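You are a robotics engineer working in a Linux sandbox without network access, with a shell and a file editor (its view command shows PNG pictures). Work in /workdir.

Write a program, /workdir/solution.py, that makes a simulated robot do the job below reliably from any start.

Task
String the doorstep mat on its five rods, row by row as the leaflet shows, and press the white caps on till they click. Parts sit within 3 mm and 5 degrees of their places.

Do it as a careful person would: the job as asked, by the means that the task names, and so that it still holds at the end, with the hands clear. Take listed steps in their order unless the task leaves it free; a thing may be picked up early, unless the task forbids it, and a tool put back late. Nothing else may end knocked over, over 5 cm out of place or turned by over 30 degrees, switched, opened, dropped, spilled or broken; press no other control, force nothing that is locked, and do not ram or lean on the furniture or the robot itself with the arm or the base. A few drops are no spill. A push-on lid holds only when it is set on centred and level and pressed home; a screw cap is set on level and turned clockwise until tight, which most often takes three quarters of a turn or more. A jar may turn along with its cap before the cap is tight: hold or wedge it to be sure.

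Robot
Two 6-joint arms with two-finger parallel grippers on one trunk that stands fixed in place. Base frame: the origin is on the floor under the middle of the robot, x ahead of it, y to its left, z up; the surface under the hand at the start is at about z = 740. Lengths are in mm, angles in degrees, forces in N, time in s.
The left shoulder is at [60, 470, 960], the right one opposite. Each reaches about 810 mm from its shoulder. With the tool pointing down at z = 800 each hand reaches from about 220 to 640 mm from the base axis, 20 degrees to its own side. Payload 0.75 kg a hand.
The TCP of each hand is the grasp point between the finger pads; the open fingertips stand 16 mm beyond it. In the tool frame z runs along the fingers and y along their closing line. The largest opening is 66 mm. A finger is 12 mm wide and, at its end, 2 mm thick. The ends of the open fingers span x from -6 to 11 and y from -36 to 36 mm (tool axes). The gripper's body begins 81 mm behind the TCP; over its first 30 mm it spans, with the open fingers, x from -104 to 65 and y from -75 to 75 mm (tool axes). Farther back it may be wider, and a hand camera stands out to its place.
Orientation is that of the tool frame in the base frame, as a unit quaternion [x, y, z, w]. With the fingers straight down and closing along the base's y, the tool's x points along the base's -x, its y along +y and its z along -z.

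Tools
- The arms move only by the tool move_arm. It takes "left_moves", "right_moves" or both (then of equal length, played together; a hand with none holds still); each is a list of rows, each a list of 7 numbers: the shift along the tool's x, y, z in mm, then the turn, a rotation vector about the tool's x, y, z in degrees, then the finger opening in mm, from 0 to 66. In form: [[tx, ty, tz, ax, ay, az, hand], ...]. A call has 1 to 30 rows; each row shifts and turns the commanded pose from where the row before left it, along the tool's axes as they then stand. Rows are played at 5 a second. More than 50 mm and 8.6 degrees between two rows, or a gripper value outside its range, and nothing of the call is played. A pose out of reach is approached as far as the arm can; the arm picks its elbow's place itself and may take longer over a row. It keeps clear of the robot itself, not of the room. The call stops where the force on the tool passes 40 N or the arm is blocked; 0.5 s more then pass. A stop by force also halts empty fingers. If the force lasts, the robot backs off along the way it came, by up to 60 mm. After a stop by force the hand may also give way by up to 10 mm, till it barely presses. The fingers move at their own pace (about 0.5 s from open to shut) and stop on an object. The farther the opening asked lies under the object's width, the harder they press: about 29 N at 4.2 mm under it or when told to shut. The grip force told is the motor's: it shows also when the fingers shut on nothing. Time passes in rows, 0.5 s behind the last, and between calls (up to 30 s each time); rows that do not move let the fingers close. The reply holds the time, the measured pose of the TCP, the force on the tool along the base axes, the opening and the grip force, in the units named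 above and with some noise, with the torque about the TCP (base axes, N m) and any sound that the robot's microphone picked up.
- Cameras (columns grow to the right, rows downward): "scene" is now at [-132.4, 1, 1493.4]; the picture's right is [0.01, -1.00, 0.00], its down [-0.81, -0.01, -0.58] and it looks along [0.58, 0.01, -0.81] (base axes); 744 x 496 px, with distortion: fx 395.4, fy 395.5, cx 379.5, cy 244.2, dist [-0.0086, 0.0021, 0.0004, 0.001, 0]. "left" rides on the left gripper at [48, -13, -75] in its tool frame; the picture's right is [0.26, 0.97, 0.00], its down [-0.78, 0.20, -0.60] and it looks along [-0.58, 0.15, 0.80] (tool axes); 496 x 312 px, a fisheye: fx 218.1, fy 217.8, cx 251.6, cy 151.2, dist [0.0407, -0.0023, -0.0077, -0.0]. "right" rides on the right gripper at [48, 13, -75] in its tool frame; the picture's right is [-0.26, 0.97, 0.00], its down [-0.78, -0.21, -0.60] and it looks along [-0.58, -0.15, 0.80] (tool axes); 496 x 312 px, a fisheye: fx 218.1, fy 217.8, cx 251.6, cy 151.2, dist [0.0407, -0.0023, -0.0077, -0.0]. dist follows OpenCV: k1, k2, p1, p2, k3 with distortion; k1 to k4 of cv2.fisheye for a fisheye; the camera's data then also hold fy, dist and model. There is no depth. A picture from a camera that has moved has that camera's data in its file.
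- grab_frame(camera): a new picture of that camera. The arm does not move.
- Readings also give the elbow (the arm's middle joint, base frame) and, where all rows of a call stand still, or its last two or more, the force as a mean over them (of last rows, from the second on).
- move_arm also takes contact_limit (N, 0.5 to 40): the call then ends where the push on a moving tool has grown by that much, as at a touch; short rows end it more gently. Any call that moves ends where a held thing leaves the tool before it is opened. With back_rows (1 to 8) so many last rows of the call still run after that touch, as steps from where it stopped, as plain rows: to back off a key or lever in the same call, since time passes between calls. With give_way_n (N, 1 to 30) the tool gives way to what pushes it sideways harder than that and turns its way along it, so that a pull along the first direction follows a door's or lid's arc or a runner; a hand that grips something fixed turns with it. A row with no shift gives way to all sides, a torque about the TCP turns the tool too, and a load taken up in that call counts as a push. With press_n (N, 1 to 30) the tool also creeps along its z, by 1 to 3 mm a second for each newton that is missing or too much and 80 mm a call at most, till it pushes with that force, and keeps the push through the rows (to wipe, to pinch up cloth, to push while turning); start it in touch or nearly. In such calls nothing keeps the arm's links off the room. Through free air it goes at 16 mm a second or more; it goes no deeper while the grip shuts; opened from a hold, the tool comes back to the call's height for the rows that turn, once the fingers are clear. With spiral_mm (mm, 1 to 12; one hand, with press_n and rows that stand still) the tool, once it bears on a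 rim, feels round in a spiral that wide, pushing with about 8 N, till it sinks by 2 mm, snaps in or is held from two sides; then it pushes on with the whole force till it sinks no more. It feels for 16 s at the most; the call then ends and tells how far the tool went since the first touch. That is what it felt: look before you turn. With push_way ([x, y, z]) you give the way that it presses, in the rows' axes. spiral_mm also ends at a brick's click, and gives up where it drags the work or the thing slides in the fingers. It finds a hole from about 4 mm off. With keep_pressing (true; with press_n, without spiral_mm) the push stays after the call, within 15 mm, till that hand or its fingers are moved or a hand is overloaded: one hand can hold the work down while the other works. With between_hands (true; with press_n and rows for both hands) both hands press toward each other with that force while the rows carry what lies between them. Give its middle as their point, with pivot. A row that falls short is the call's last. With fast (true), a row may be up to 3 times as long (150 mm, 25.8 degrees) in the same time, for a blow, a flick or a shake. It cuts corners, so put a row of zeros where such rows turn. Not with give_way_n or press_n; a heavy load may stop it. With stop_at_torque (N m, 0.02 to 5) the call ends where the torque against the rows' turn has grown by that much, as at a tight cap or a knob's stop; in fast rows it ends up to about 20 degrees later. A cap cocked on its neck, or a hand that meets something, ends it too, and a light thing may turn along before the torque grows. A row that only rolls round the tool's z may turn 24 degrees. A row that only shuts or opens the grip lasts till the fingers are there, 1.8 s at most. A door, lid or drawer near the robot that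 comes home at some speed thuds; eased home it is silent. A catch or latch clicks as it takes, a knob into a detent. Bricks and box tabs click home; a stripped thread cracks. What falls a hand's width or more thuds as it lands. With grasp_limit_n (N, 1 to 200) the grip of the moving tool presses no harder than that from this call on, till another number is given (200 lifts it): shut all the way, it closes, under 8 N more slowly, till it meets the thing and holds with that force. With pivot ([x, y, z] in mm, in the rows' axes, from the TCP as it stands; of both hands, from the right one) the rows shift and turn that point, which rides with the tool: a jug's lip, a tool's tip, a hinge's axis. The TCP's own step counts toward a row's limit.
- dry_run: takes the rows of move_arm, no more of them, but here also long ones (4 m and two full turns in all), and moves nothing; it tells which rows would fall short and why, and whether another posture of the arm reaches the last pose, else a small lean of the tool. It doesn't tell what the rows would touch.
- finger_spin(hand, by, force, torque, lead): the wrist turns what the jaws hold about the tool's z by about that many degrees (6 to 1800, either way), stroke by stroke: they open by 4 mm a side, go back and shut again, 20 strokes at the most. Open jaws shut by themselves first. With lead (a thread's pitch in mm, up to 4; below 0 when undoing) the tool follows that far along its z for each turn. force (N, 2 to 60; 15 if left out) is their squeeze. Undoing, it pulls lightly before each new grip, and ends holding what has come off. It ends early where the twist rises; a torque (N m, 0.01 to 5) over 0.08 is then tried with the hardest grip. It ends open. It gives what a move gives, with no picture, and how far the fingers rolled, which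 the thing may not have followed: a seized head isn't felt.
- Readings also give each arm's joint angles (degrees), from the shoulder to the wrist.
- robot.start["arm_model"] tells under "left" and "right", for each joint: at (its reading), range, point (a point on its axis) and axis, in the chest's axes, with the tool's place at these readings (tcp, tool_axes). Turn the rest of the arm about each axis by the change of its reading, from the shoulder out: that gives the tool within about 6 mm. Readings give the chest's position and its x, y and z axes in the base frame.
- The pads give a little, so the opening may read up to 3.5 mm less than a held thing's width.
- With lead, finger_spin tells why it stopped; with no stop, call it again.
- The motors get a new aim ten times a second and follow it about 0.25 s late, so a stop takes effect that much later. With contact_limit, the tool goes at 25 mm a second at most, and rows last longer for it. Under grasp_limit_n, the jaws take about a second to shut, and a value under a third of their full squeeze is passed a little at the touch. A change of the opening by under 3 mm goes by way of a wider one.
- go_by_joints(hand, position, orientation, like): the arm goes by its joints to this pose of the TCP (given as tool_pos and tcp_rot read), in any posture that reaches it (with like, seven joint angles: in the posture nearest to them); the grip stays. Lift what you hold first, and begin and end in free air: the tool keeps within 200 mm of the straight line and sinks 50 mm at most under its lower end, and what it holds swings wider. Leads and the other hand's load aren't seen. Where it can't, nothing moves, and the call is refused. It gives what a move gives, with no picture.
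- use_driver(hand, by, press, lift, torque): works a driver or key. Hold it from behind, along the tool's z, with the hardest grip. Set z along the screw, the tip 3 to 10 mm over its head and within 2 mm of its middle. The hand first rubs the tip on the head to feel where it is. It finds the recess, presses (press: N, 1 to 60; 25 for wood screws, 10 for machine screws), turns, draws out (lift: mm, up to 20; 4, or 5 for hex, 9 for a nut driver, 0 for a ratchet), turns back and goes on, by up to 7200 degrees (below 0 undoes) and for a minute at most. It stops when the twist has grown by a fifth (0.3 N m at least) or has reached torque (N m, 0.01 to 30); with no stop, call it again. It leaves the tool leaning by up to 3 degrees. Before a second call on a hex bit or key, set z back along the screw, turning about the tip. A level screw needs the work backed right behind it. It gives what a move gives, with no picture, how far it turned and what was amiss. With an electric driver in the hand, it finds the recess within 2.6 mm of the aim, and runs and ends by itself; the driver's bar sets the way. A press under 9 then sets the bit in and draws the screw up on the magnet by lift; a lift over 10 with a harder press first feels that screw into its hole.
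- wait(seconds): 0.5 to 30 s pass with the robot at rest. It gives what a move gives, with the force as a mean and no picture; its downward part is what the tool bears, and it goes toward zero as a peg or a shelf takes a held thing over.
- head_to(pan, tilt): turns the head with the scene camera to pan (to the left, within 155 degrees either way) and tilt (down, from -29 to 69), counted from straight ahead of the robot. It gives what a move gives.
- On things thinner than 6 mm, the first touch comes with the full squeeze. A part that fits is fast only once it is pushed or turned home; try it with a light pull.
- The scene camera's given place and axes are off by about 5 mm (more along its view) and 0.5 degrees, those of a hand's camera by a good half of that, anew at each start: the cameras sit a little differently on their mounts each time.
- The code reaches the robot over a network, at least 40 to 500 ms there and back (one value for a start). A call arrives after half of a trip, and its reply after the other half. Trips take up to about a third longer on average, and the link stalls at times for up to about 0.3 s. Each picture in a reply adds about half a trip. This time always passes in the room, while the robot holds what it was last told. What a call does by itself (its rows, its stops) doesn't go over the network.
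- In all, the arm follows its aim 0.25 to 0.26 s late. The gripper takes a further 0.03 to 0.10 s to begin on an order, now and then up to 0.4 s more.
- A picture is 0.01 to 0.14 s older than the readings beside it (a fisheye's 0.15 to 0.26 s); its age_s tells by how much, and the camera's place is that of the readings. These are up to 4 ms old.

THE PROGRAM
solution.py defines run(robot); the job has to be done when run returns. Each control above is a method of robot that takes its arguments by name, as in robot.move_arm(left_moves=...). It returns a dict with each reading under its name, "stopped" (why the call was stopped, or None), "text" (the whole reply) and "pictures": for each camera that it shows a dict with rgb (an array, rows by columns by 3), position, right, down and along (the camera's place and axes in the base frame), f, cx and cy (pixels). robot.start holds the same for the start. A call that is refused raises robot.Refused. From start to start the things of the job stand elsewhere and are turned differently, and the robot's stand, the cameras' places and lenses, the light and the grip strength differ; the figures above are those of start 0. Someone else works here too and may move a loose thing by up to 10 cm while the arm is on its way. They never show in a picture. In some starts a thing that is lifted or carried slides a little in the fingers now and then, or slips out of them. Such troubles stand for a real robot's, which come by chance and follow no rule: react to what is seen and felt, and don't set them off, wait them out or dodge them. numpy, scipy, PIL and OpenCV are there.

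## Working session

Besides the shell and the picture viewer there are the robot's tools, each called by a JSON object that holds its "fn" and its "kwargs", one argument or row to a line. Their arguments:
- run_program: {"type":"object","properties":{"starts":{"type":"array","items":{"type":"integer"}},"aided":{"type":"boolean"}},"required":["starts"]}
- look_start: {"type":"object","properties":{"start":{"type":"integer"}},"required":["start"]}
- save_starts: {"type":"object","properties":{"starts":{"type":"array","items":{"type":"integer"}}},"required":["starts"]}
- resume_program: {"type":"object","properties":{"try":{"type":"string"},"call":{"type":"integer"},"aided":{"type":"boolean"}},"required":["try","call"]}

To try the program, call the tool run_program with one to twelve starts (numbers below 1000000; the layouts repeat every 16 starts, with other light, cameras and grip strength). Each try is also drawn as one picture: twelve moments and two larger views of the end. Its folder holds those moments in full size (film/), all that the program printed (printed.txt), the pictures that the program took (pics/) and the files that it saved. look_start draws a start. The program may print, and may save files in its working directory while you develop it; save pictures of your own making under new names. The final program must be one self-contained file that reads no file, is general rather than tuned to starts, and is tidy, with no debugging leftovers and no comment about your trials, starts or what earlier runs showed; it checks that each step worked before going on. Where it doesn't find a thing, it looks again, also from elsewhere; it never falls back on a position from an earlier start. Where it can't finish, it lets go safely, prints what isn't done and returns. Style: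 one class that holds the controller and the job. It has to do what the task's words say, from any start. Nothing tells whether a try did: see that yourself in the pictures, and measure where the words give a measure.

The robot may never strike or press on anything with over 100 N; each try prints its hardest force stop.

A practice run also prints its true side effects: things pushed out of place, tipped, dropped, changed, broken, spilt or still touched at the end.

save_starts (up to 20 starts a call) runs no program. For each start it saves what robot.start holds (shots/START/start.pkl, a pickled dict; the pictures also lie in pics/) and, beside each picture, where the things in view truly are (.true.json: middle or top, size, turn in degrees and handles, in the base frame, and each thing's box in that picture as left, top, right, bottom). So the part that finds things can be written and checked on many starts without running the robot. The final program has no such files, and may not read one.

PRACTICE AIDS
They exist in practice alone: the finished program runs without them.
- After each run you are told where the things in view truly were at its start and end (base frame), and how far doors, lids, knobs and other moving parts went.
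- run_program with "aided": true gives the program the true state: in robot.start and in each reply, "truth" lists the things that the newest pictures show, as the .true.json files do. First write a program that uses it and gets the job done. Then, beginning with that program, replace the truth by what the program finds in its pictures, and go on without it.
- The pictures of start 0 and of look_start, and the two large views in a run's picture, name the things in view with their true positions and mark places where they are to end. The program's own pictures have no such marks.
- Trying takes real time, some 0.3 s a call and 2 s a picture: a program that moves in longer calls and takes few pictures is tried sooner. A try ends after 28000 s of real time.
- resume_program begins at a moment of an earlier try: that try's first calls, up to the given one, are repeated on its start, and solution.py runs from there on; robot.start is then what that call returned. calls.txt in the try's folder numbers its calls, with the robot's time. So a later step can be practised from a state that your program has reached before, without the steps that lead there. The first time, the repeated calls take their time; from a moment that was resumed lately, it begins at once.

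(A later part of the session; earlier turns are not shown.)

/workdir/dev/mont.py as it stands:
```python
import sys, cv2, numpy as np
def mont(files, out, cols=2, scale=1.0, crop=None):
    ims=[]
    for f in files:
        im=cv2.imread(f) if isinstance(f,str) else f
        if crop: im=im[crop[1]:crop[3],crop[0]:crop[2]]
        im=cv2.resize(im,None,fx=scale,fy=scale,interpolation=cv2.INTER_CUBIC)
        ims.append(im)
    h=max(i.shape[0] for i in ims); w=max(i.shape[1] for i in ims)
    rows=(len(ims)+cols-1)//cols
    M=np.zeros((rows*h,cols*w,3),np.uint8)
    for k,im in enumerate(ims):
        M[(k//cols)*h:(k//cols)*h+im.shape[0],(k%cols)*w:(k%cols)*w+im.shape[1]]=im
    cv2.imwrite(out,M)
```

View /workdir/view/m0.png

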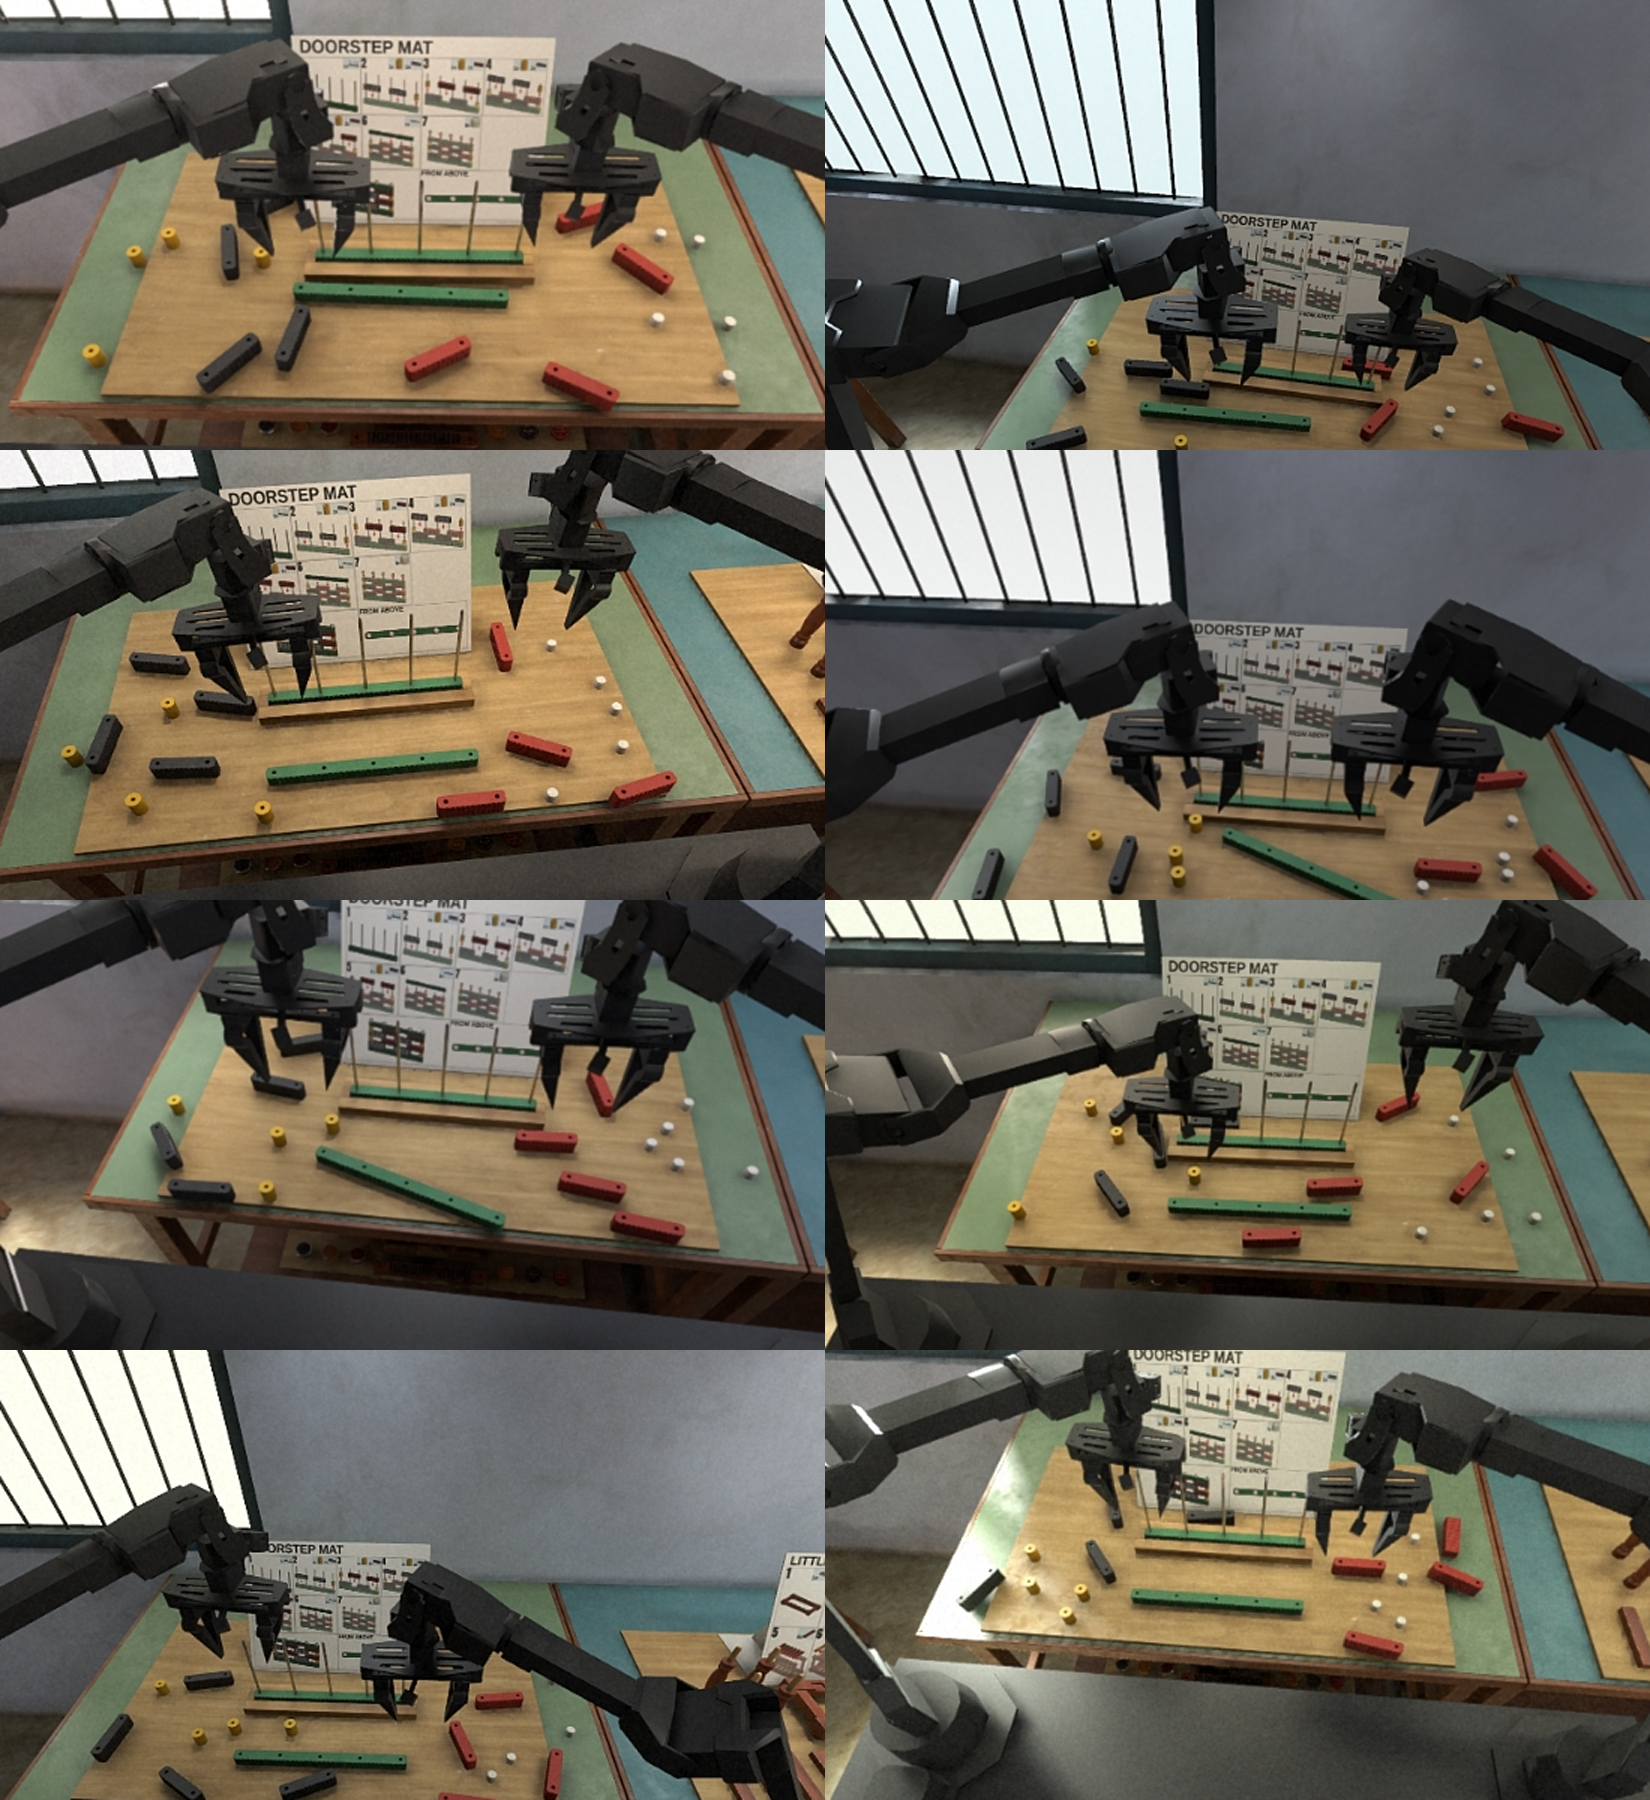

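View /workdir/view/m1.png

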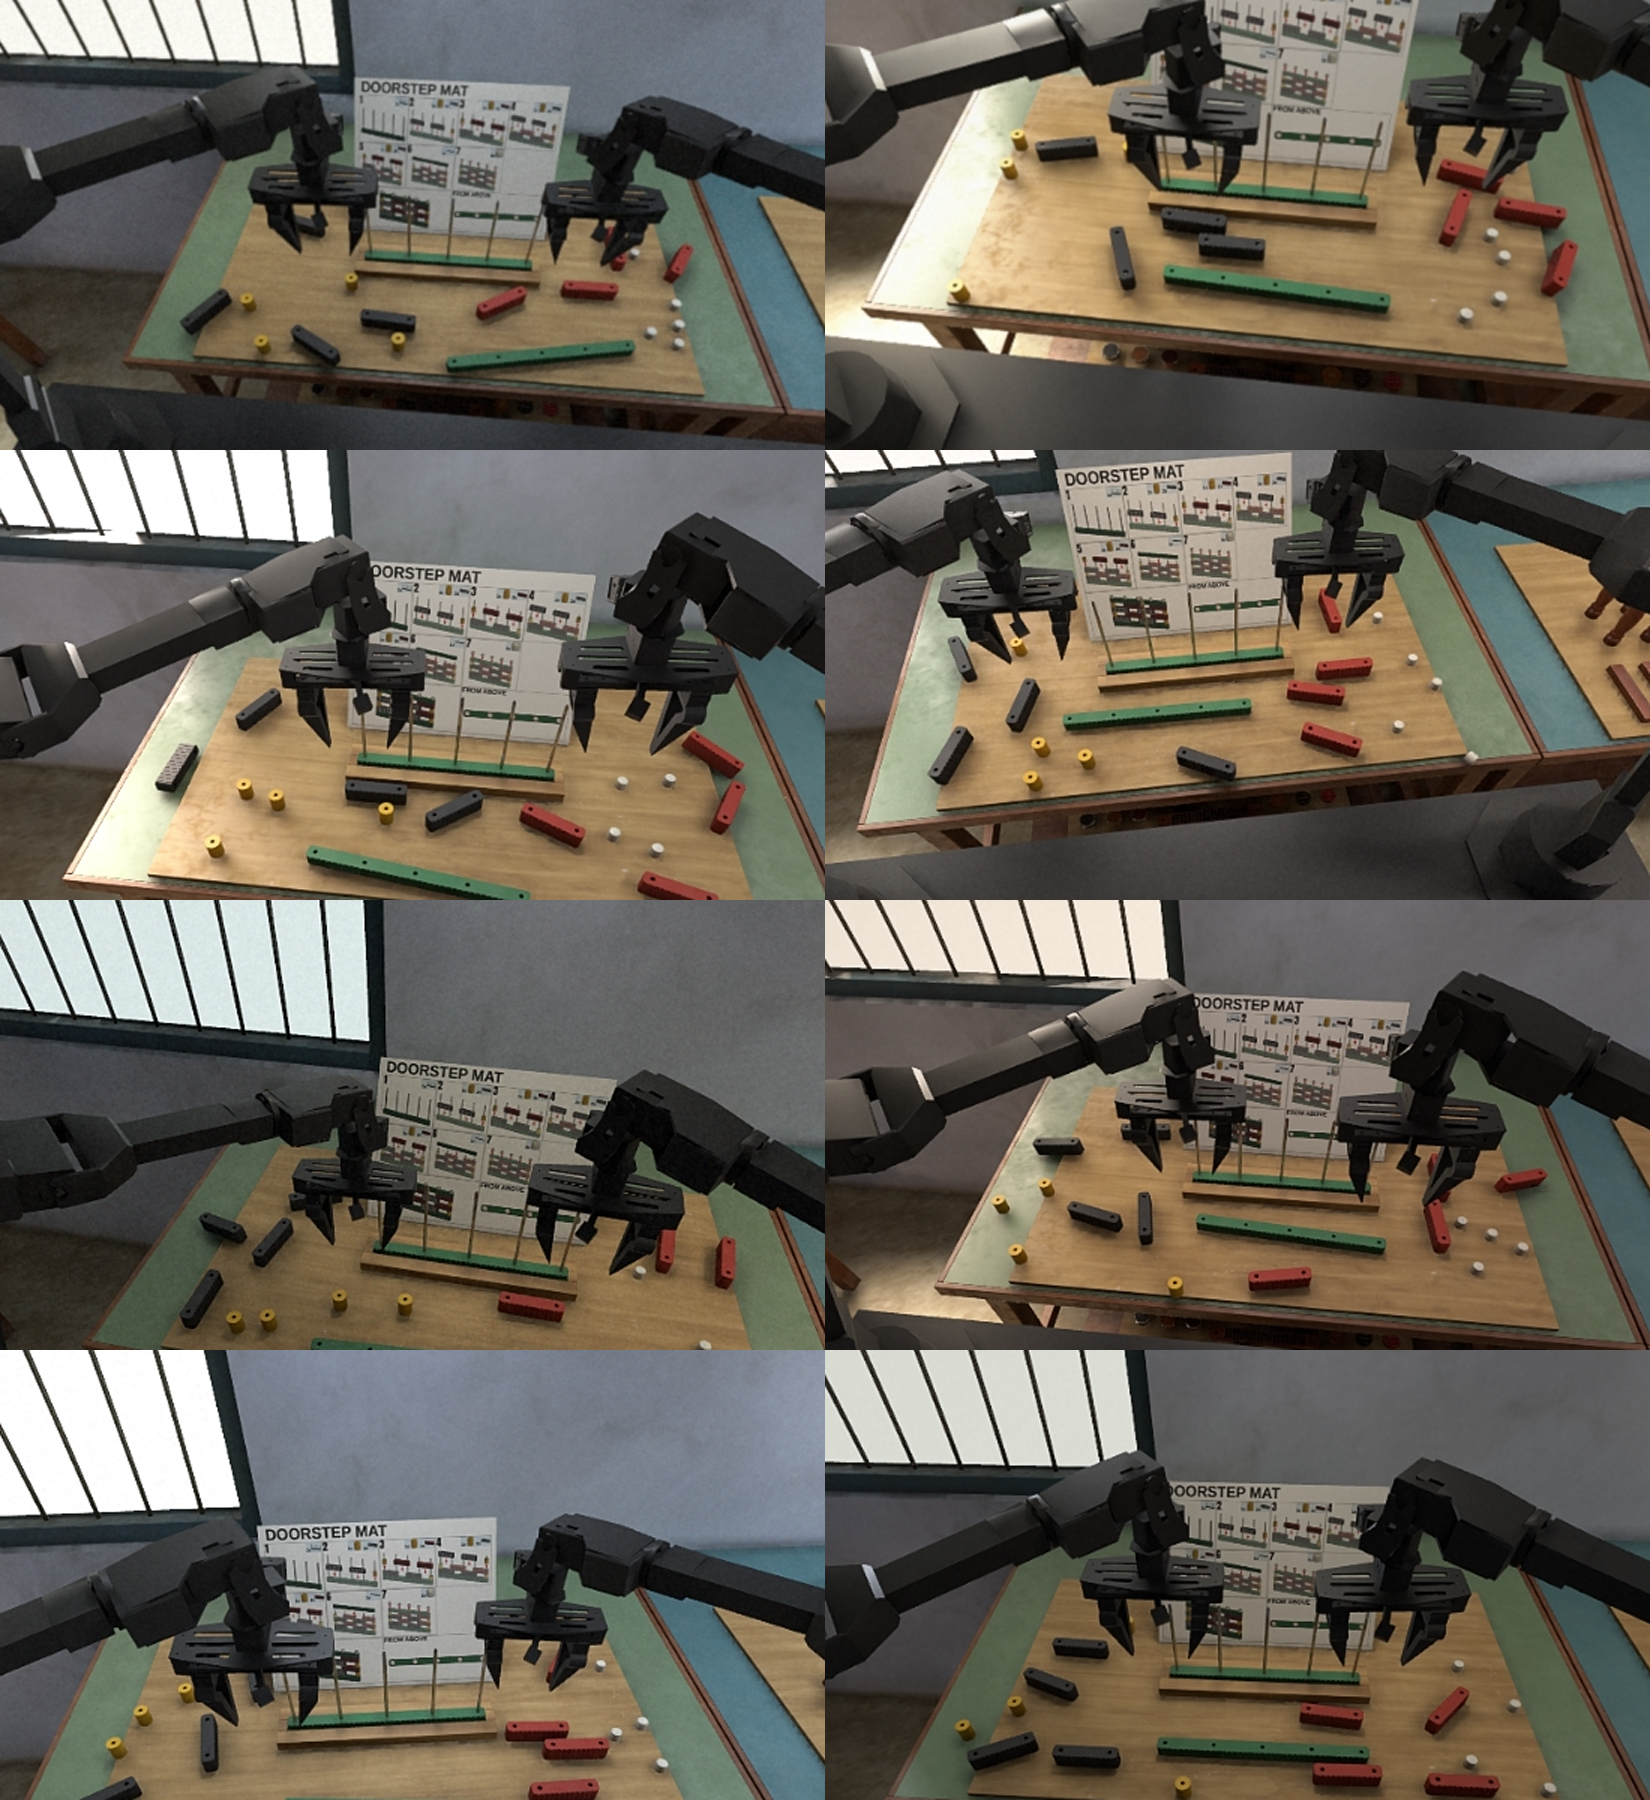

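View /workdir/view/m2.png

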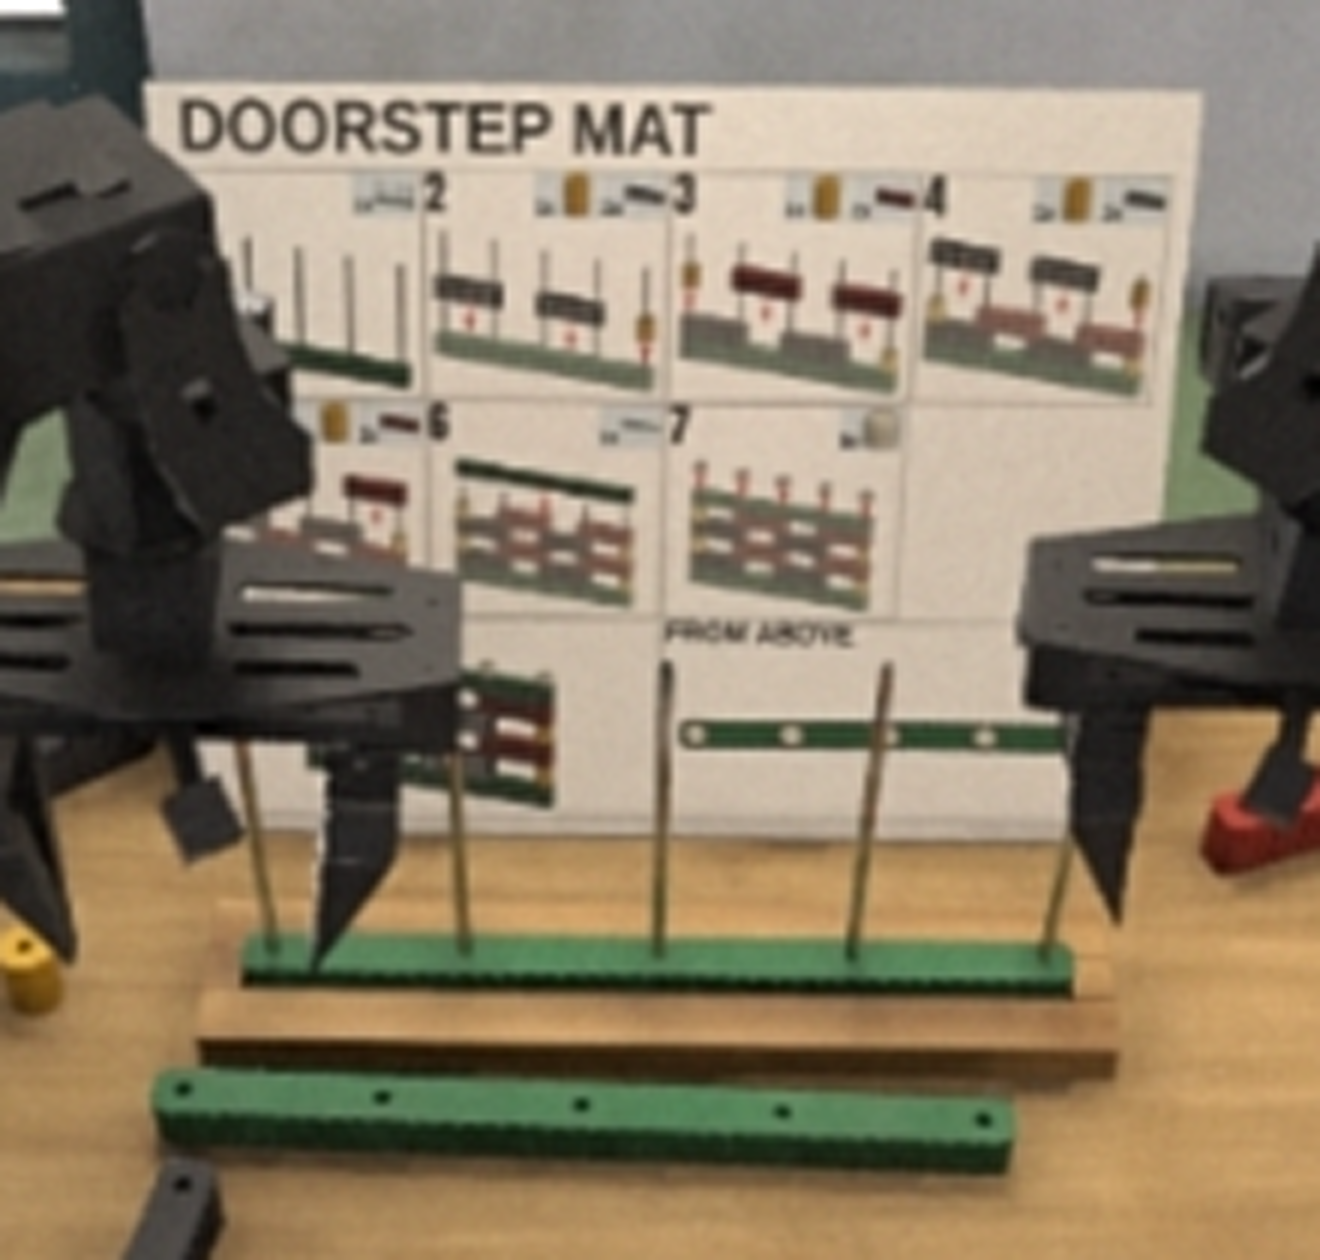

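```bash
cd /workdir; python3 -c "
import json,pickle
for s in range(16):
    seen={}
    for c in ['scene','left','right']:
        for t in json.load(open('shots/%d/pics/000_%s.true.json'%(s,c)))['things']:
            seen[(t['name'],tuple(t['centre']))]=t
    d=pickle.load(open('shots/%d/start.pkl'%s,'rb'))
    p=d['pictures']['scene']
    print('START',s,len(seen),p['position'],p['f'],d['head pan, tilt'],d['pictures']['left']['f'],d['pictures']['left']['rgb'].shape,p['rgb'].shape,d['chest position'])
    o=[]
    for k in sorted(seen):
        t=seen[k]; o.append('%s(%d,%d,%d|%d%s)'%(t['name'].split()[0][:3],*t['centre'],t['yaw'],(' T%d'%t['tilt']) if t['tilt'] else ''))
    print('  ',' '.join(o))
"
```

```text
START 0 16 [-1.3240e+02  1.0000e+00  1.4934e+03] 395.4 [0.7, 54.5] 218.1 (312, 496, 3) (496, 744, 3) [-0.1, -0.1, 960.1]
   bla(345,262,764|-40) bla(392,174,764|-12) bla(569,305,764|13) bla(687,262,764|-53) lon(481,13,760|88) red(313,-248,764|-118) red(357,-45,764|119) red(543,-387,764|42) red(665,-311,764|-67) rod(336,-469,758|-17) rod(441,-391,758|74) rod(443,-508,749|115) rou(358,472,755|-46) rou(556,247,764|-109) rou(562,466,755|136) rou(598,413,764|-80)
START 1 16 [-122.6   14.9 1509.8] 302.8 [10.0, 42.7] 218.1 (312, 496, 3) (496, 744, 3) [-0.0, 0.1, 960.0]
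   bla(317,414,764|-60) bla(486,463,762|48 T9) bla(488,205,764|-89) bla(531,298,764|95) lon(434,110,760|93) red(348,-236,764|86) red(476,-197,764|144) red(511,-496,762|-95 T8) red(614,-179,764|88) rod(334,-386,758|61) rod(473,-311,758|-74) rod(527,-343,758|89) rou(351,178,764|131) rou(575,446,764|36) rou(680,303,764|32) rou(681,237,764|-25)
START 2 16 [-134.7   -7.8 1491.2] 368.0 [-6.2, 56.2] 218.1 (312, 496, 3) (496, 744, 3) [-0.2, -0.2, 960.2]
   bla(427,289,764|-95) bla(494,431,764|-7) bla(563,233,764|-105) bla(678,363,764|77) lon(396,-17,760|-90) red(300,-436,764|-77) red(305,-161,764|90) red(398,-292,764|-117) red(648,-282,764|180) rod(311,-293,758|-148) rod(392,-436,758|-80) rod(475,-453,758|-89) rou(326,158,764|-92) rou(364,357,764|87) rou(480,484,755|-62) rou(562,329,764|-127)
START 3 16 [-124.2    8.9 1505.6] 342.6 [6.1, 45.6] 218.1 (312, 496, 3) (496, 744, 3) [0.2, 0.0, 960.0]
   bla(349,488,755|-171) bla(394,257,764|178) bla(551,441,764|-162) bla(633,292,764|-95) lon(413,-69,760|67) red(303,-366,764|91) red(436,-302,764|-90) red(451,-499,761|34 T9) red(669,-446,764|-76) rod(401,-256,758|-176) rod(440,-404,758|177) rod(476,-407,758|-90) rou(377,156,764|166) rou(421,169,764|37) rou(442,322,764|175) rou(498,145,764|157)
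START 4 16 [-137.     8.3 1488.7] 356.3 [6.8, 58.2] 218.1 (312, 496, 3) (496, 744, 3) [-0.1, -0.1, 960.3]
   bla(352,414,764|-88) bla(444,511,762|38 T10) bla(612,348,764|-100) bla(736,323,764|-70) lon(403,75,760|-109) red(363,-313,764|82) red(435,-231,764|-99) red(527,-157,764|93) red(666,-262,764|13) rod(507,-384,758|-145) rod(512,-512,749|-173) rod(548,-344,758|-63) rou(363,303,764|-175) rou(484,315,764|132) rou(525,225,764|-21) rou(548,532,755|-109)
START 5 16 [-135.7    4.  1489.6] 319.9 [3.2, 57.4] 218.1 (312, 496, 3) (496, 744, 3) [-0.0, -0.2, 960.0]
   bla(416,268,764|38) bla(547,195,764|12) bla(608,82,764|90) bla(657,277,764|-30) lon(396,-17,760|-90) red(330,-41,764|-85) red(455,-162,764|-83) red(481,-427,764|140) red(689,-315,764|123) rod(361,-316,758|-70) rod(407,-447,758|-75) rod(412,-541,749|-32) rou(365,439,764|121) rou(467,112,764|-27) rou(567,284,764|-131) rou(648,359,764|-123)
START 6 16 [-123.8    3.  1505.7] 301.0 [2.0, 45.6] 218.1 (312, 496, 3) (496, 744, 3) [0.1, 0.0, 960.1]
   bla(322,435,764|-122) bla(334,195,764|115) bla(432,623,764|-7) bla(605,479,764|-78) lon(396,183,760|-90) red(304,-103,764|84) red(377,-275,764|-16) red(442,-102,764|18) red(567,-191,764|98) rod(285,-242,750|-88 T90) rod(372,-156,758|5) rod(416,-199,758|143) rou(440,443,764|18) rou(469,378,764|-111) rou(472,258,764|63) rou(577,580,764|-129)
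START 7 16 [-143.1    5.9 1482.5] 292.7 [5.3, 63.5] 218.1 (312, 496, 3) (496, 744, 3) [0.1, -0.2, 960.0]
   bla(387,572,761|149 T9) bla(476,338,764|37) bla(617,119,764|-80) bla(636,343,764|-159) lon(396,83,760|-90) red(318,-222,764|78) red(494,-399,762|-110 T7) red(506,-202,764|-90) red(622,-412,752|-9 T90) rod(380,-281,758|9) rod(416,-235,758|170) rod(490,-293,758|-179) rou(333,371,764|21) rou(391,356,764|102) rou(400,465,764|-116) rou(487,489,764|165)
START 8 16 [-133.8    6.5 1492. ] 314.3 [5.0, 55.6] 218.1 (312, 496, 3) (496, 744, 3) [0.0, -0.2, 959.9]
   bla(329,217,764|59) bla(389,444,764|-31) bla(396,89,764|-95) bla(645,310,764|74) lon(344,-196,760|101) red(458,-127,764|-58) red(506,-302,764|-90) red(601,-500,761|-30 T10) red(630,-372,764|-178) rod(394,-452,758|48) rod(416,-407,758|-90) rod(438,-463,758|-77) rou(321,314,764|-104) rou(348,65,764|-89) rou(416,368,764|17) rou(486,174,764|-105)
START 9 16 [-138.1    7.9 1487.4] 386.5 [6.6, 59.3] 218.1 (312, 496, 3) (496, 744, 3) [-0.1, -0.0, 960.0]
   bla(401,241,764|-159) bla(441,73,764|-90) bla(485,140,764|86) bla(630,390,764|104) lon(372,-1,760|87) red(462,-440,762|156 T14) red(547,-286,764|-19) red(571,-409,764|-97) red(645,-318,764|75) rod(358,-287,758|136) rod(395,-341,758|-30) rod(476,-357,758|-90) rou(310,475,764|-75) rou(570,479,764|-40) rou(635,276,764|-149) rou(642,482,764|-63)
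START 10 16 [-127.5    8.5 1500.3] 375.5 [6.2, 49.3] 218.1 (312, 496, 3) (496, 744, 3) [0.2, 0.1, 959.9]
   bla(464,-21,764|-53) bla(488,114,764|-90) bla(517,481,752|-5 T90) bla(674,371,764|-29) lon(331,32,760|82) red(344,-360,764|-107) red(452,-181,764|-116) red(524,-481,764|151) red(649,-486,764|52 T10) rod(285,-341,753|-12 T32) rod(425,-347,758|-48) rod(450,-283,758|73) rou(348,352,764|-95) rou(444,91,764|-33) rou(452,278,764|115) rou(469,338,764|167)
START 11 16 [-139.6   -7.7 1486. ] 328.7 [-6.5, 60.5] 218.1 (312, 496, 3) (496, 744, 3) [-0.1, -0.0, 959.9]
   bla(322,-16,764|62) bla(395,429,764|161) bla(494,312,764|-15) bla(628,445,764|-157) lon(443,62,760|-91) red(345,-241,764|-119) red(453,-235,764|74) red(506,-302,764|-90) red(671,-310,764|3) rod(285,-483,750|120 T90) rod(363,-370,758|-50) rod(453,-471,758|141) rou(323,280,764|-42) rou(356,190,764|-18) rou(392,272,764|78) rou(646,335,764|-106)
START 12 16 [-124.7   15.7 1506.5] 370.3 [10.9, 45.1] 218.1 (312, 496, 3) (496, 744, 3) [0.0, -0.1, 960.0]
   bla(389,465,764|177) bla(539,394,764|-13) bla(557,504,763|69 T9) bla(673,354,764|-62) lon(346,82,760|94) red(328,-206,764|65) red(478,-80,764|89) red(648,-421,764|168) red(665,-320,764|170) rod(316,-302,758|169) rod(393,-233,758|-71) rod(455,-353,758|110) rou(353,389,764|54) rou(367,338,764|91) rou(429,235,764|-18) rou(442,126,764|-9)
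START 13 16 [-130.8    7.4 1495.6] 332.0 [5.5, 52.8] 218.1 (312, 496, 3) (496, 744, 3) [-0.0, -0.0, 959.9]
   bla(443,327,764|76) bla(449,232,764|13) bla(626,458,763|-94 T8) bla(687,280,764|95) lon(440,-38,760|-94) red(338,-25,764|-79) red(483,-308,764|3) red(608,-330,764|2) red(616,-491,763|115 T9) rod(398,-367,758|-27) rod(449,-454,758|-72) rod(476,-407,758|-90) rou(304,149,764|120) rou(344,441,764|-116) rou(462,524,755|98) rou(506,443,764|106)
START 14 16 [-124.4   -5.1 1504.8] 368.1 [-3.6, 46.2] 218.1 (312, 496, 3) (496, 744, 3) [0.0, 0.1, 959.9]
   bla(316,282,764|105) bla(372,434,764|120) bla(480,289,764|11) bla(633,230,764|-166) lon(329,-23,760|85) red(343,-289,764|-90) red(425,-331,764|88) red(467,-275,764|87) red(637,-361,764|149) rod(302,-312,758|107) rod(387,-466,758|-155) rod(457,-413,758|-153) rou(272,110,764|-76) rou(477,445,764|-161) rou(548,419,764|56) rou(599,352,764|145)
START 15 16 [-126.1    5.7 1502.2] 359.3 [4.0, 48.0] 218.1 (312, 496, 3) (496, 744, 3) [0.2, 0.2, 960.0]
   bla(366,268,764|-90) bla(369,408,764|-64) bla(520,372,764|-111) bla(617,340,764|-93) lon(396,-17,760|-90) red(345,-327,764|-90) red(354,-151,764|-89) red(472,-134,764|-96) red(498,-337,764|-42) rod(285,-404,753|64 T34) rod(349,-463,758|148) rod(395,-355,758|-127) rou(316,104,764|120) rou(414,494,755|-74) rou(464,417,764|-100) rou(687,260,764|133)
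```

{"fn": "look_start", "kwargs": {
  "start": 10
}}

```text
t: 0.0
left_tool_pos: [339.2, 102.1, 1044.9]
left_tcp_rot: [0.0, 1.0, 0.006, -0.004]
left_wrist_force: [0.6, 0.1, -0.6]
left_moment: [0.04, 0.0, -0.01]
left_grip_width: 65.9
left_grasp_force: 0.0
left_joint angles: [52.8, 21.7, 0.0, 63.0, 0.0, 96.2, 52.7]
left_elbow: [160.0, 338.0, 1217.0]
right_tool_pos: [310.8, -170.8, 1097.9]
right_tcp_rot: [-0.001, 1.0, -0.004, -0.003]
right_wrist_force: [0.2, -0.3, 0.5]
right_moment: [-0.01, 0.07, -0.01]
right_grip_width: 65.9
right_grasp_force: 0.1
right_joint angles: [50.0, 7.1, 0.0, 73.8, 0.1, 99.6, 49.9]
right_elbow: [122.1, -396.1, 1250.0]
chest position: [0.2, 0.1, 959.9]
chest axes: [[1.0, 0.0004, 0.0], [-0.0004, 1.0, 0.0], [0.0, 0.0, 1.0]]
head pan, tilt: [6.2, 49.3]
pictures: runs/002_start10/pics/000_scene.png, runs/002_start10/pics/000_right.png, runs/002_start10/pics/000_left.png
```

View /workdir/runs/002_start10/pics/000_scene.png

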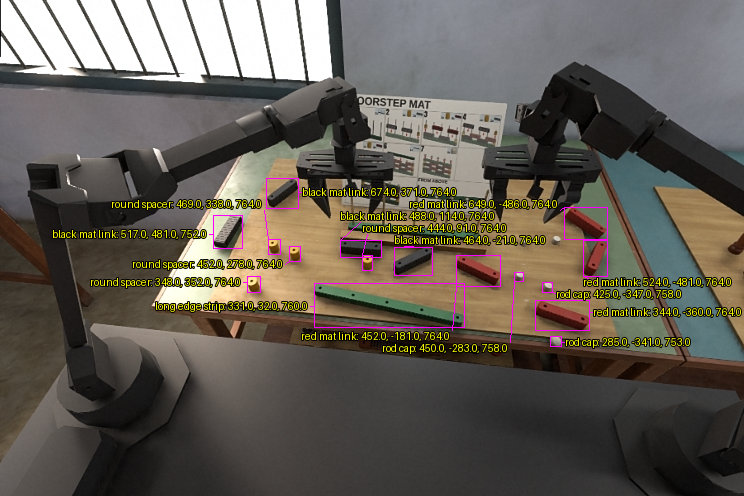

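```bash
cd /workdir; python3 -c "
import sys; sys.path.insert(0,'dev')
from mont import *
mont(['shots/%d/pics/000_%s.png'%(i,c) for i in (0,7,11) for c in ('left','right')],'view/m0.png',2,1.8)
"
python3 -c "
import json
for s,n in ((6,'rod'),(7,'red'),(10,'bla'),(10,'rod'),(11,'rod'),(15,'rod'),(9,'red')):
  for t in json.load(open('/workdir/shots/%d/pics/000_scene.true.json'%s))['things']:
    if t['tilt'] and t['name'].startswith(n): print(s,t)
"
```

```text
6 {'name': 'rod cap', 'centre': [285.0, -242.0, 750.0], 'size': [20.0, 20.0, 18.0], 'yaw': -88.0, 'tilt': 90, 'foot_top_z': [736.0, 764.0], 'box': [467, 329, 476, 338]}
7 {'name': 'red mat link', 'centre': [622.0, -412.0, 752.0], 'size': [106.0, 24.0, 30.0], 'yaw': -9.0, 'tilt': 90, 'foot_top_z': [740.0, 764.0], 'box': [520, 131, 534, 159]}
7 {'name': 'red mat link', 'centre': [494.0, -399.0, 762.0], 'size': [106.0, 24.0, 30.0], 'yaw': -110.0, 'tilt': 7, 'foot_top_z': [740.0, 784.0], 'box': [511, 161, 550, 185]}
10 {'name': 'black mat link', 'centre': [517.0, 481.0, 752.0], 'size': [106.0, 24.0, 30.0], 'yaw': -5.0, 'tilt': 90, 'foot_top_z': [740.0, 764.0], 'box': [213, 215, 242, 248]}
10 {'name': 'rod cap', 'centre': [285.0, -341.0, 753.0], 'size': [20.0, 20.0, 18.0], 'yaw': -12.0, 'tilt': 32, 'foot_top_z': [739.0, 766.0], 'box': [550, 336, 561, 346]}
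11 {'name': 'rod cap', 'centre': [285.0, -483.0, 750.0], 'size': [20.0, 20.0, 18.0], 'yaw': 120.0, 'tilt': 90, 'foot_top_z': [738.0, 762.0], 'box': [536, 221, 546, 230]}
15 {'name': 'rod cap', 'centre': [285.0, -404.0, 753.0], 'size': [20.0, 20.0, 18.0], 'yaw': 64.0, 'tilt': 34, 'foot_top_z': [738.0, 767.0], 'box': [567, 334, 579, 343]}
9 {'name': 'red mat link', 'centre': [462.0, -440.0, 762.0], 'size': [106.0, 24.0, 30.0], 'yaw': 156.0, 'tilt': 14, 'foot_top_z': [740.0, 785.0], 'box': [587, 180, 612, 219]}
```

View /workdir/view/m0.png

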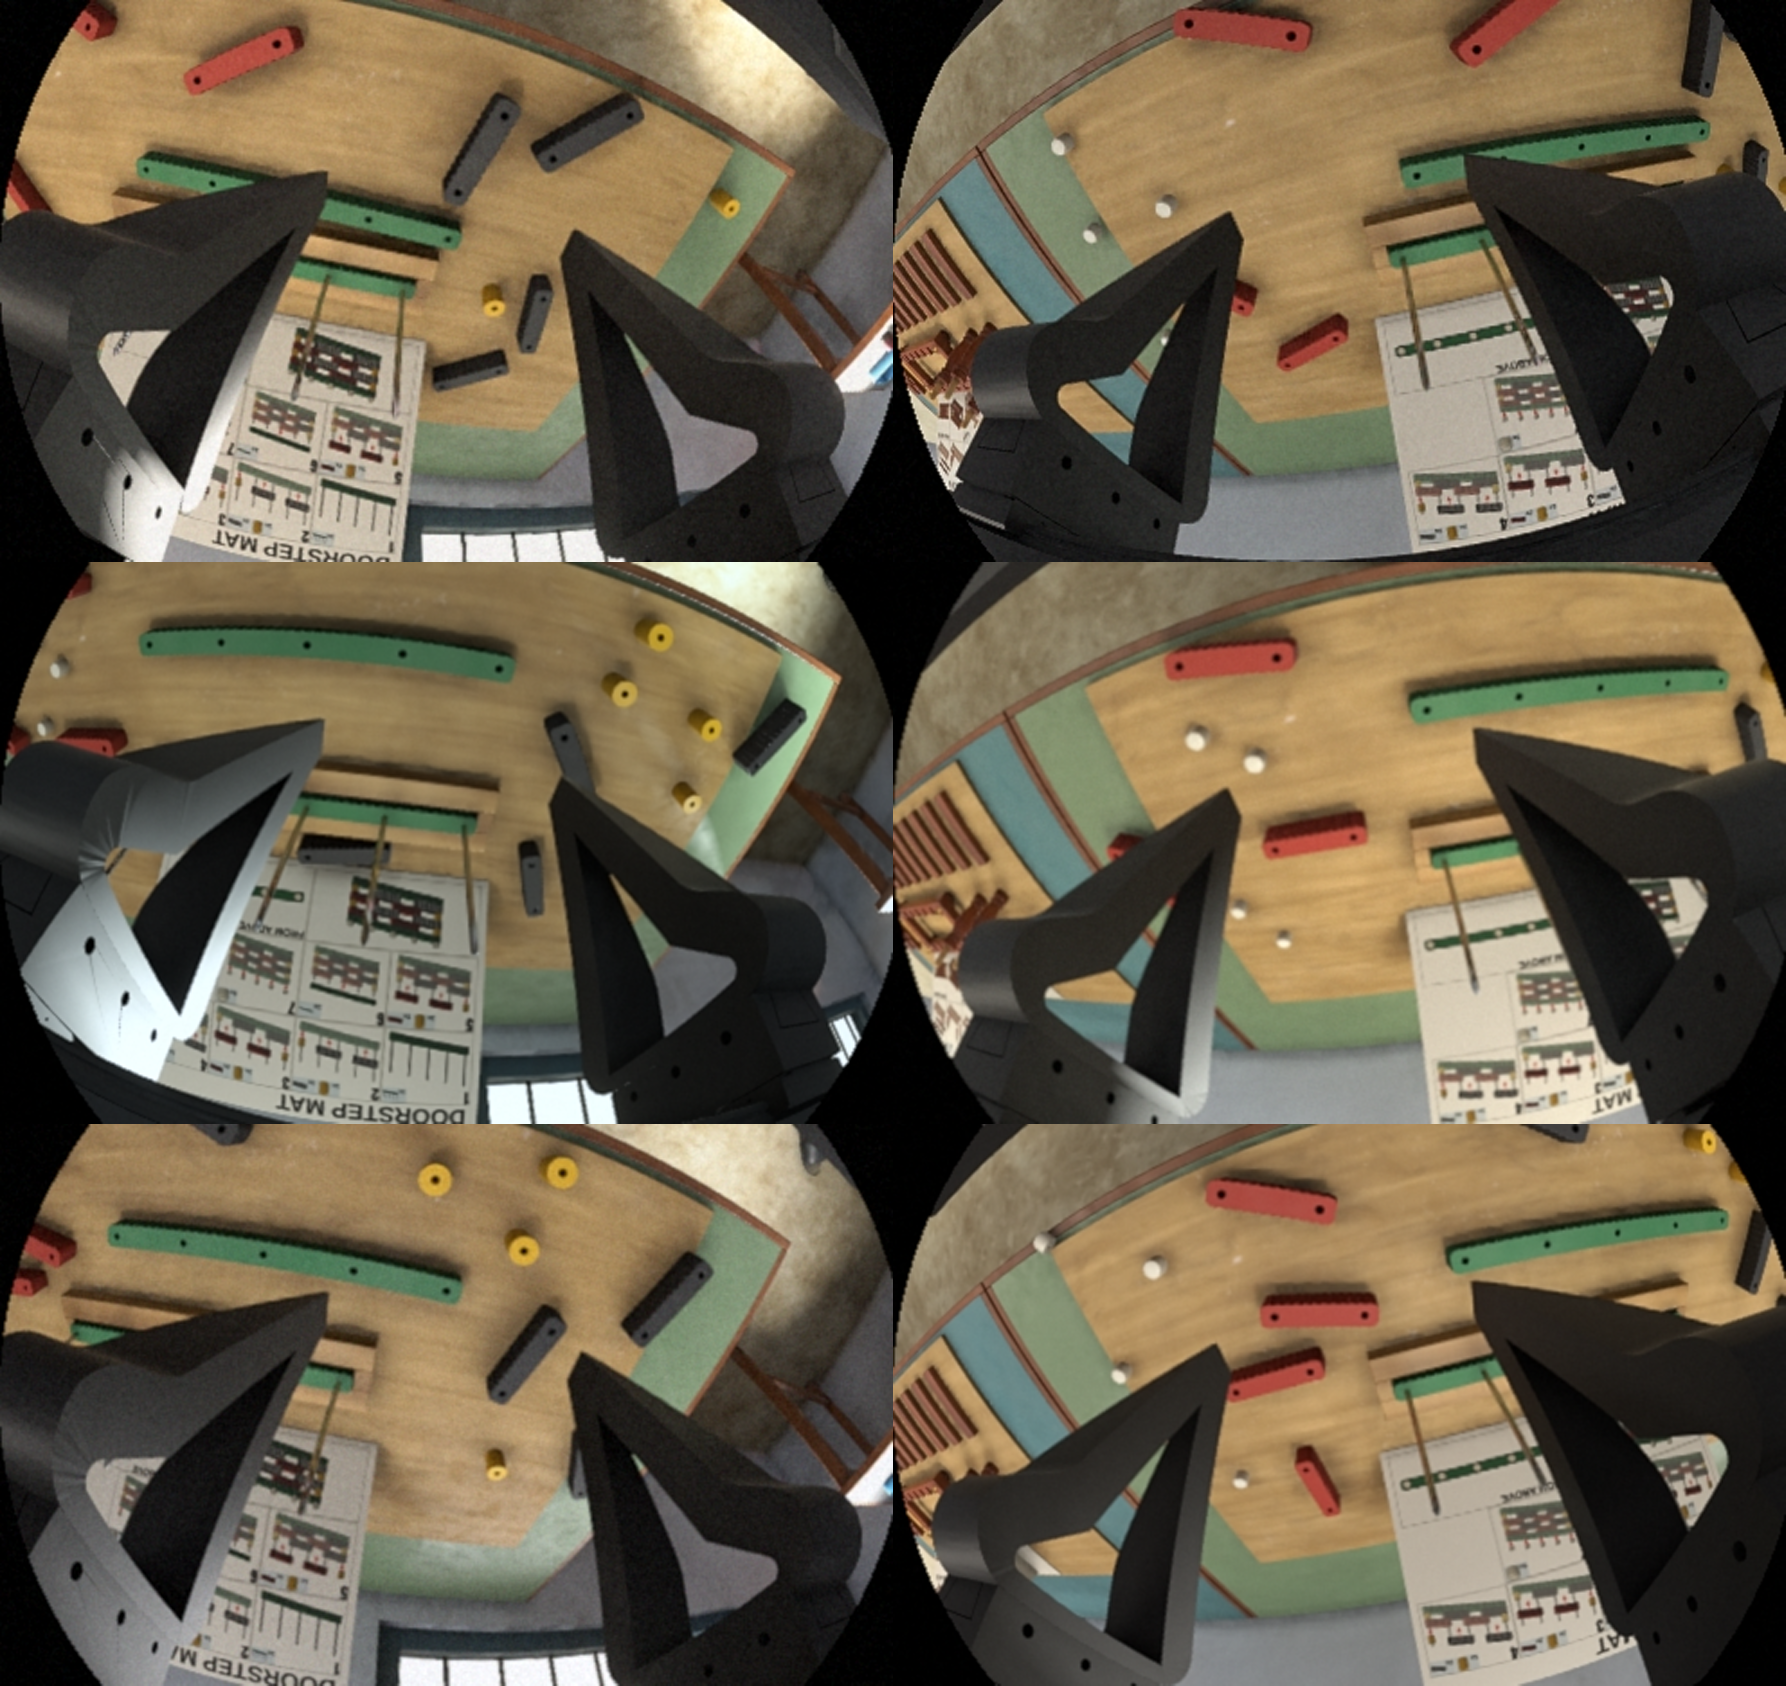

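```bash
cd /workdir; cat > dev/base0.py <<'EOF'
import time, pickle
import numpy as np
from scipy.spatial.transform import Rotation as Rot

DOWN = np.diag([-1.0, 1.0, -1.0])
def Rz(a): return Rot.from_euler('z', a, degrees=True).as_matrix()
def Ry(a): return Rot.from_euler('y', a, degrees=True).as_matrix()
def Rx(a): return Rot.from_euler('x', a, degrees=True).as_matrix()

class X:
    def __init__(s, robot):
        s.r = robot; s.last = robot.start; s.log = [('start', {}, robot.start)]
        s.cmd = {h: s.pose(h) for h in ('left', 'right')}
        s.grip = {h: 66.0 for h in s.cmd}
    def pose(s, h):
        return np.array(s.last[h + '_tool_pos']), Rot.from_quat(s.last[h + '_tcp_rot']).as_matrix()
    def call(s, name, **k):
        t = time.time()
        r = getattr(s.r, name)(**k)
        if 'left_tool_pos' in r: s.last = r
        s.log.append((name, k, dict(r)))
        return r
    def rows(s, h, p, R, g=None, step=40, astep=8):
        p0, R0 = s.cmd[h]; p = np.array(p, float)
        rv = Rot.from_matrix(R0.T @ R).as_rotvec(degrees=True)
        n = int(max(1, np.ceil(np.linalg.norm(p - p0) / step), np.ceil(np.linalg.norm(rv) / astep)))
        if g is not None: s.grip[h] = g
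        out = []
        for i in range(n):
            Ri = R0 @ Rot.from_rotvec(rv * i / n, degrees=True).as_matrix()
            out.append([float(v) for v in (*(Ri.T @ (p - p0) / n), *(rv / n), s.grip[h])])
        s.cmd[h] = (p, R)
        return out
    def go(s, h, p, R=None, g=None, step=40, astep=8, hold=0, **k):
        if R is None: R = s.cmd[h][1]
        rows = s.rows(h, p, R, g, step, astep) + [[0, 0, 0, 0, 0, 0, s.grip[h]]] * hold
        for i in range(0, len(rows), 30):
            r = s.call('move_arm', **{h + '_moves': rows[i:i + 30]}, **k)
        s.show(h)
        return r
    def show(s, h):
        r = s.last
        pm, Rm = s.pose(h); p, R = s.cmd[h]
        print(len(s.log) - 1, h, 't', r['t'], 'cmd', np.round(p, 1), 'err', np.round(pm - p, 1), np.round(Rot.from_matrix(Rm @ R.T).as_rotvec(degrees=True), 1), 'F', r[h + '_wrist_force'], 'w', r[h + '_grip_width'], r[h + '_grasp_force'], r['stopped'], list(r.get('pictures', {})))
    def pic(s, c):
        r = s.call('grab_frame', camera=c)
        print(len(s.log) - 1, 'pic', c)
        return r
    def save(s):
        pickle.dump(s.log, open('log.pkl', 'wb'))
EOF
cat dev/base0.py > solution.py; cat >> solution.py <<'EOF'

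def run(robot):
    x = X(robot)
    try:
        r = x.go('left', [250, 520, 1050], DOWN)
        print(r['text']); print(list(r))
        x.go('right', [250, -520, 1050], DOWN)
        r = x.pic('scene')
        print(r['text']); print(list(r))
        r = x.call('dry_run', left_moves=[[-300, -400, 0, 0, 0, 0, 66],[-300, -400, 0, 0, 0, 0, 66]])
        print(r)
        x.go('left', [450, 100, 1030], DOWN)
        x.pic('left')
        x.go('left', [560, 70, 1000], Ry(-40) @ DOWN)
        x.pic('left')
        x.go('left', [590, -50, 1000], Ry(-40) @ DOWN)
        x.pic('left')
        x.go('left', [480, 50, 1000], Ry(-40) @ DOWN)
        x.go('left', [500, 50, 930], Ry(-40) @ DOWN)
        x.pic('left'); x.pic('scene')
        x.go('left', [420, 174, 850], DOWN)
        x.pic('left')
        x.go('left', [392, 174, 810], DOWN)
        x.pic('left')
        x.go('left', [392, 174, 810], Rz(-90) @ DOWN)
        x.pic('left')
        x.go('left', [392, 174, 810], Rz(70) @ DOWN)
        x.pic('left')
        x.go('right', [420, -391, 900], DOWN)
        x.pic('right')
        x.go('right', [420, -391, 800], DOWN)
        x.pic('right')
        x.go('right', [357, -45, 830], DOWN)
        x.go('right', [340, -55, 805], Rz(29) @ DOWN)
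        x.pic('right')
        x.go('right', [357, -45, 815], Rz(119) @ DOWN)
        x.pic('right')
        x.go('right', [374, -35, 805], Rz(209) @ DOWN)
        x.pic('right')
    finally:
        x.save()
EOF
```

```text
(no output)
```

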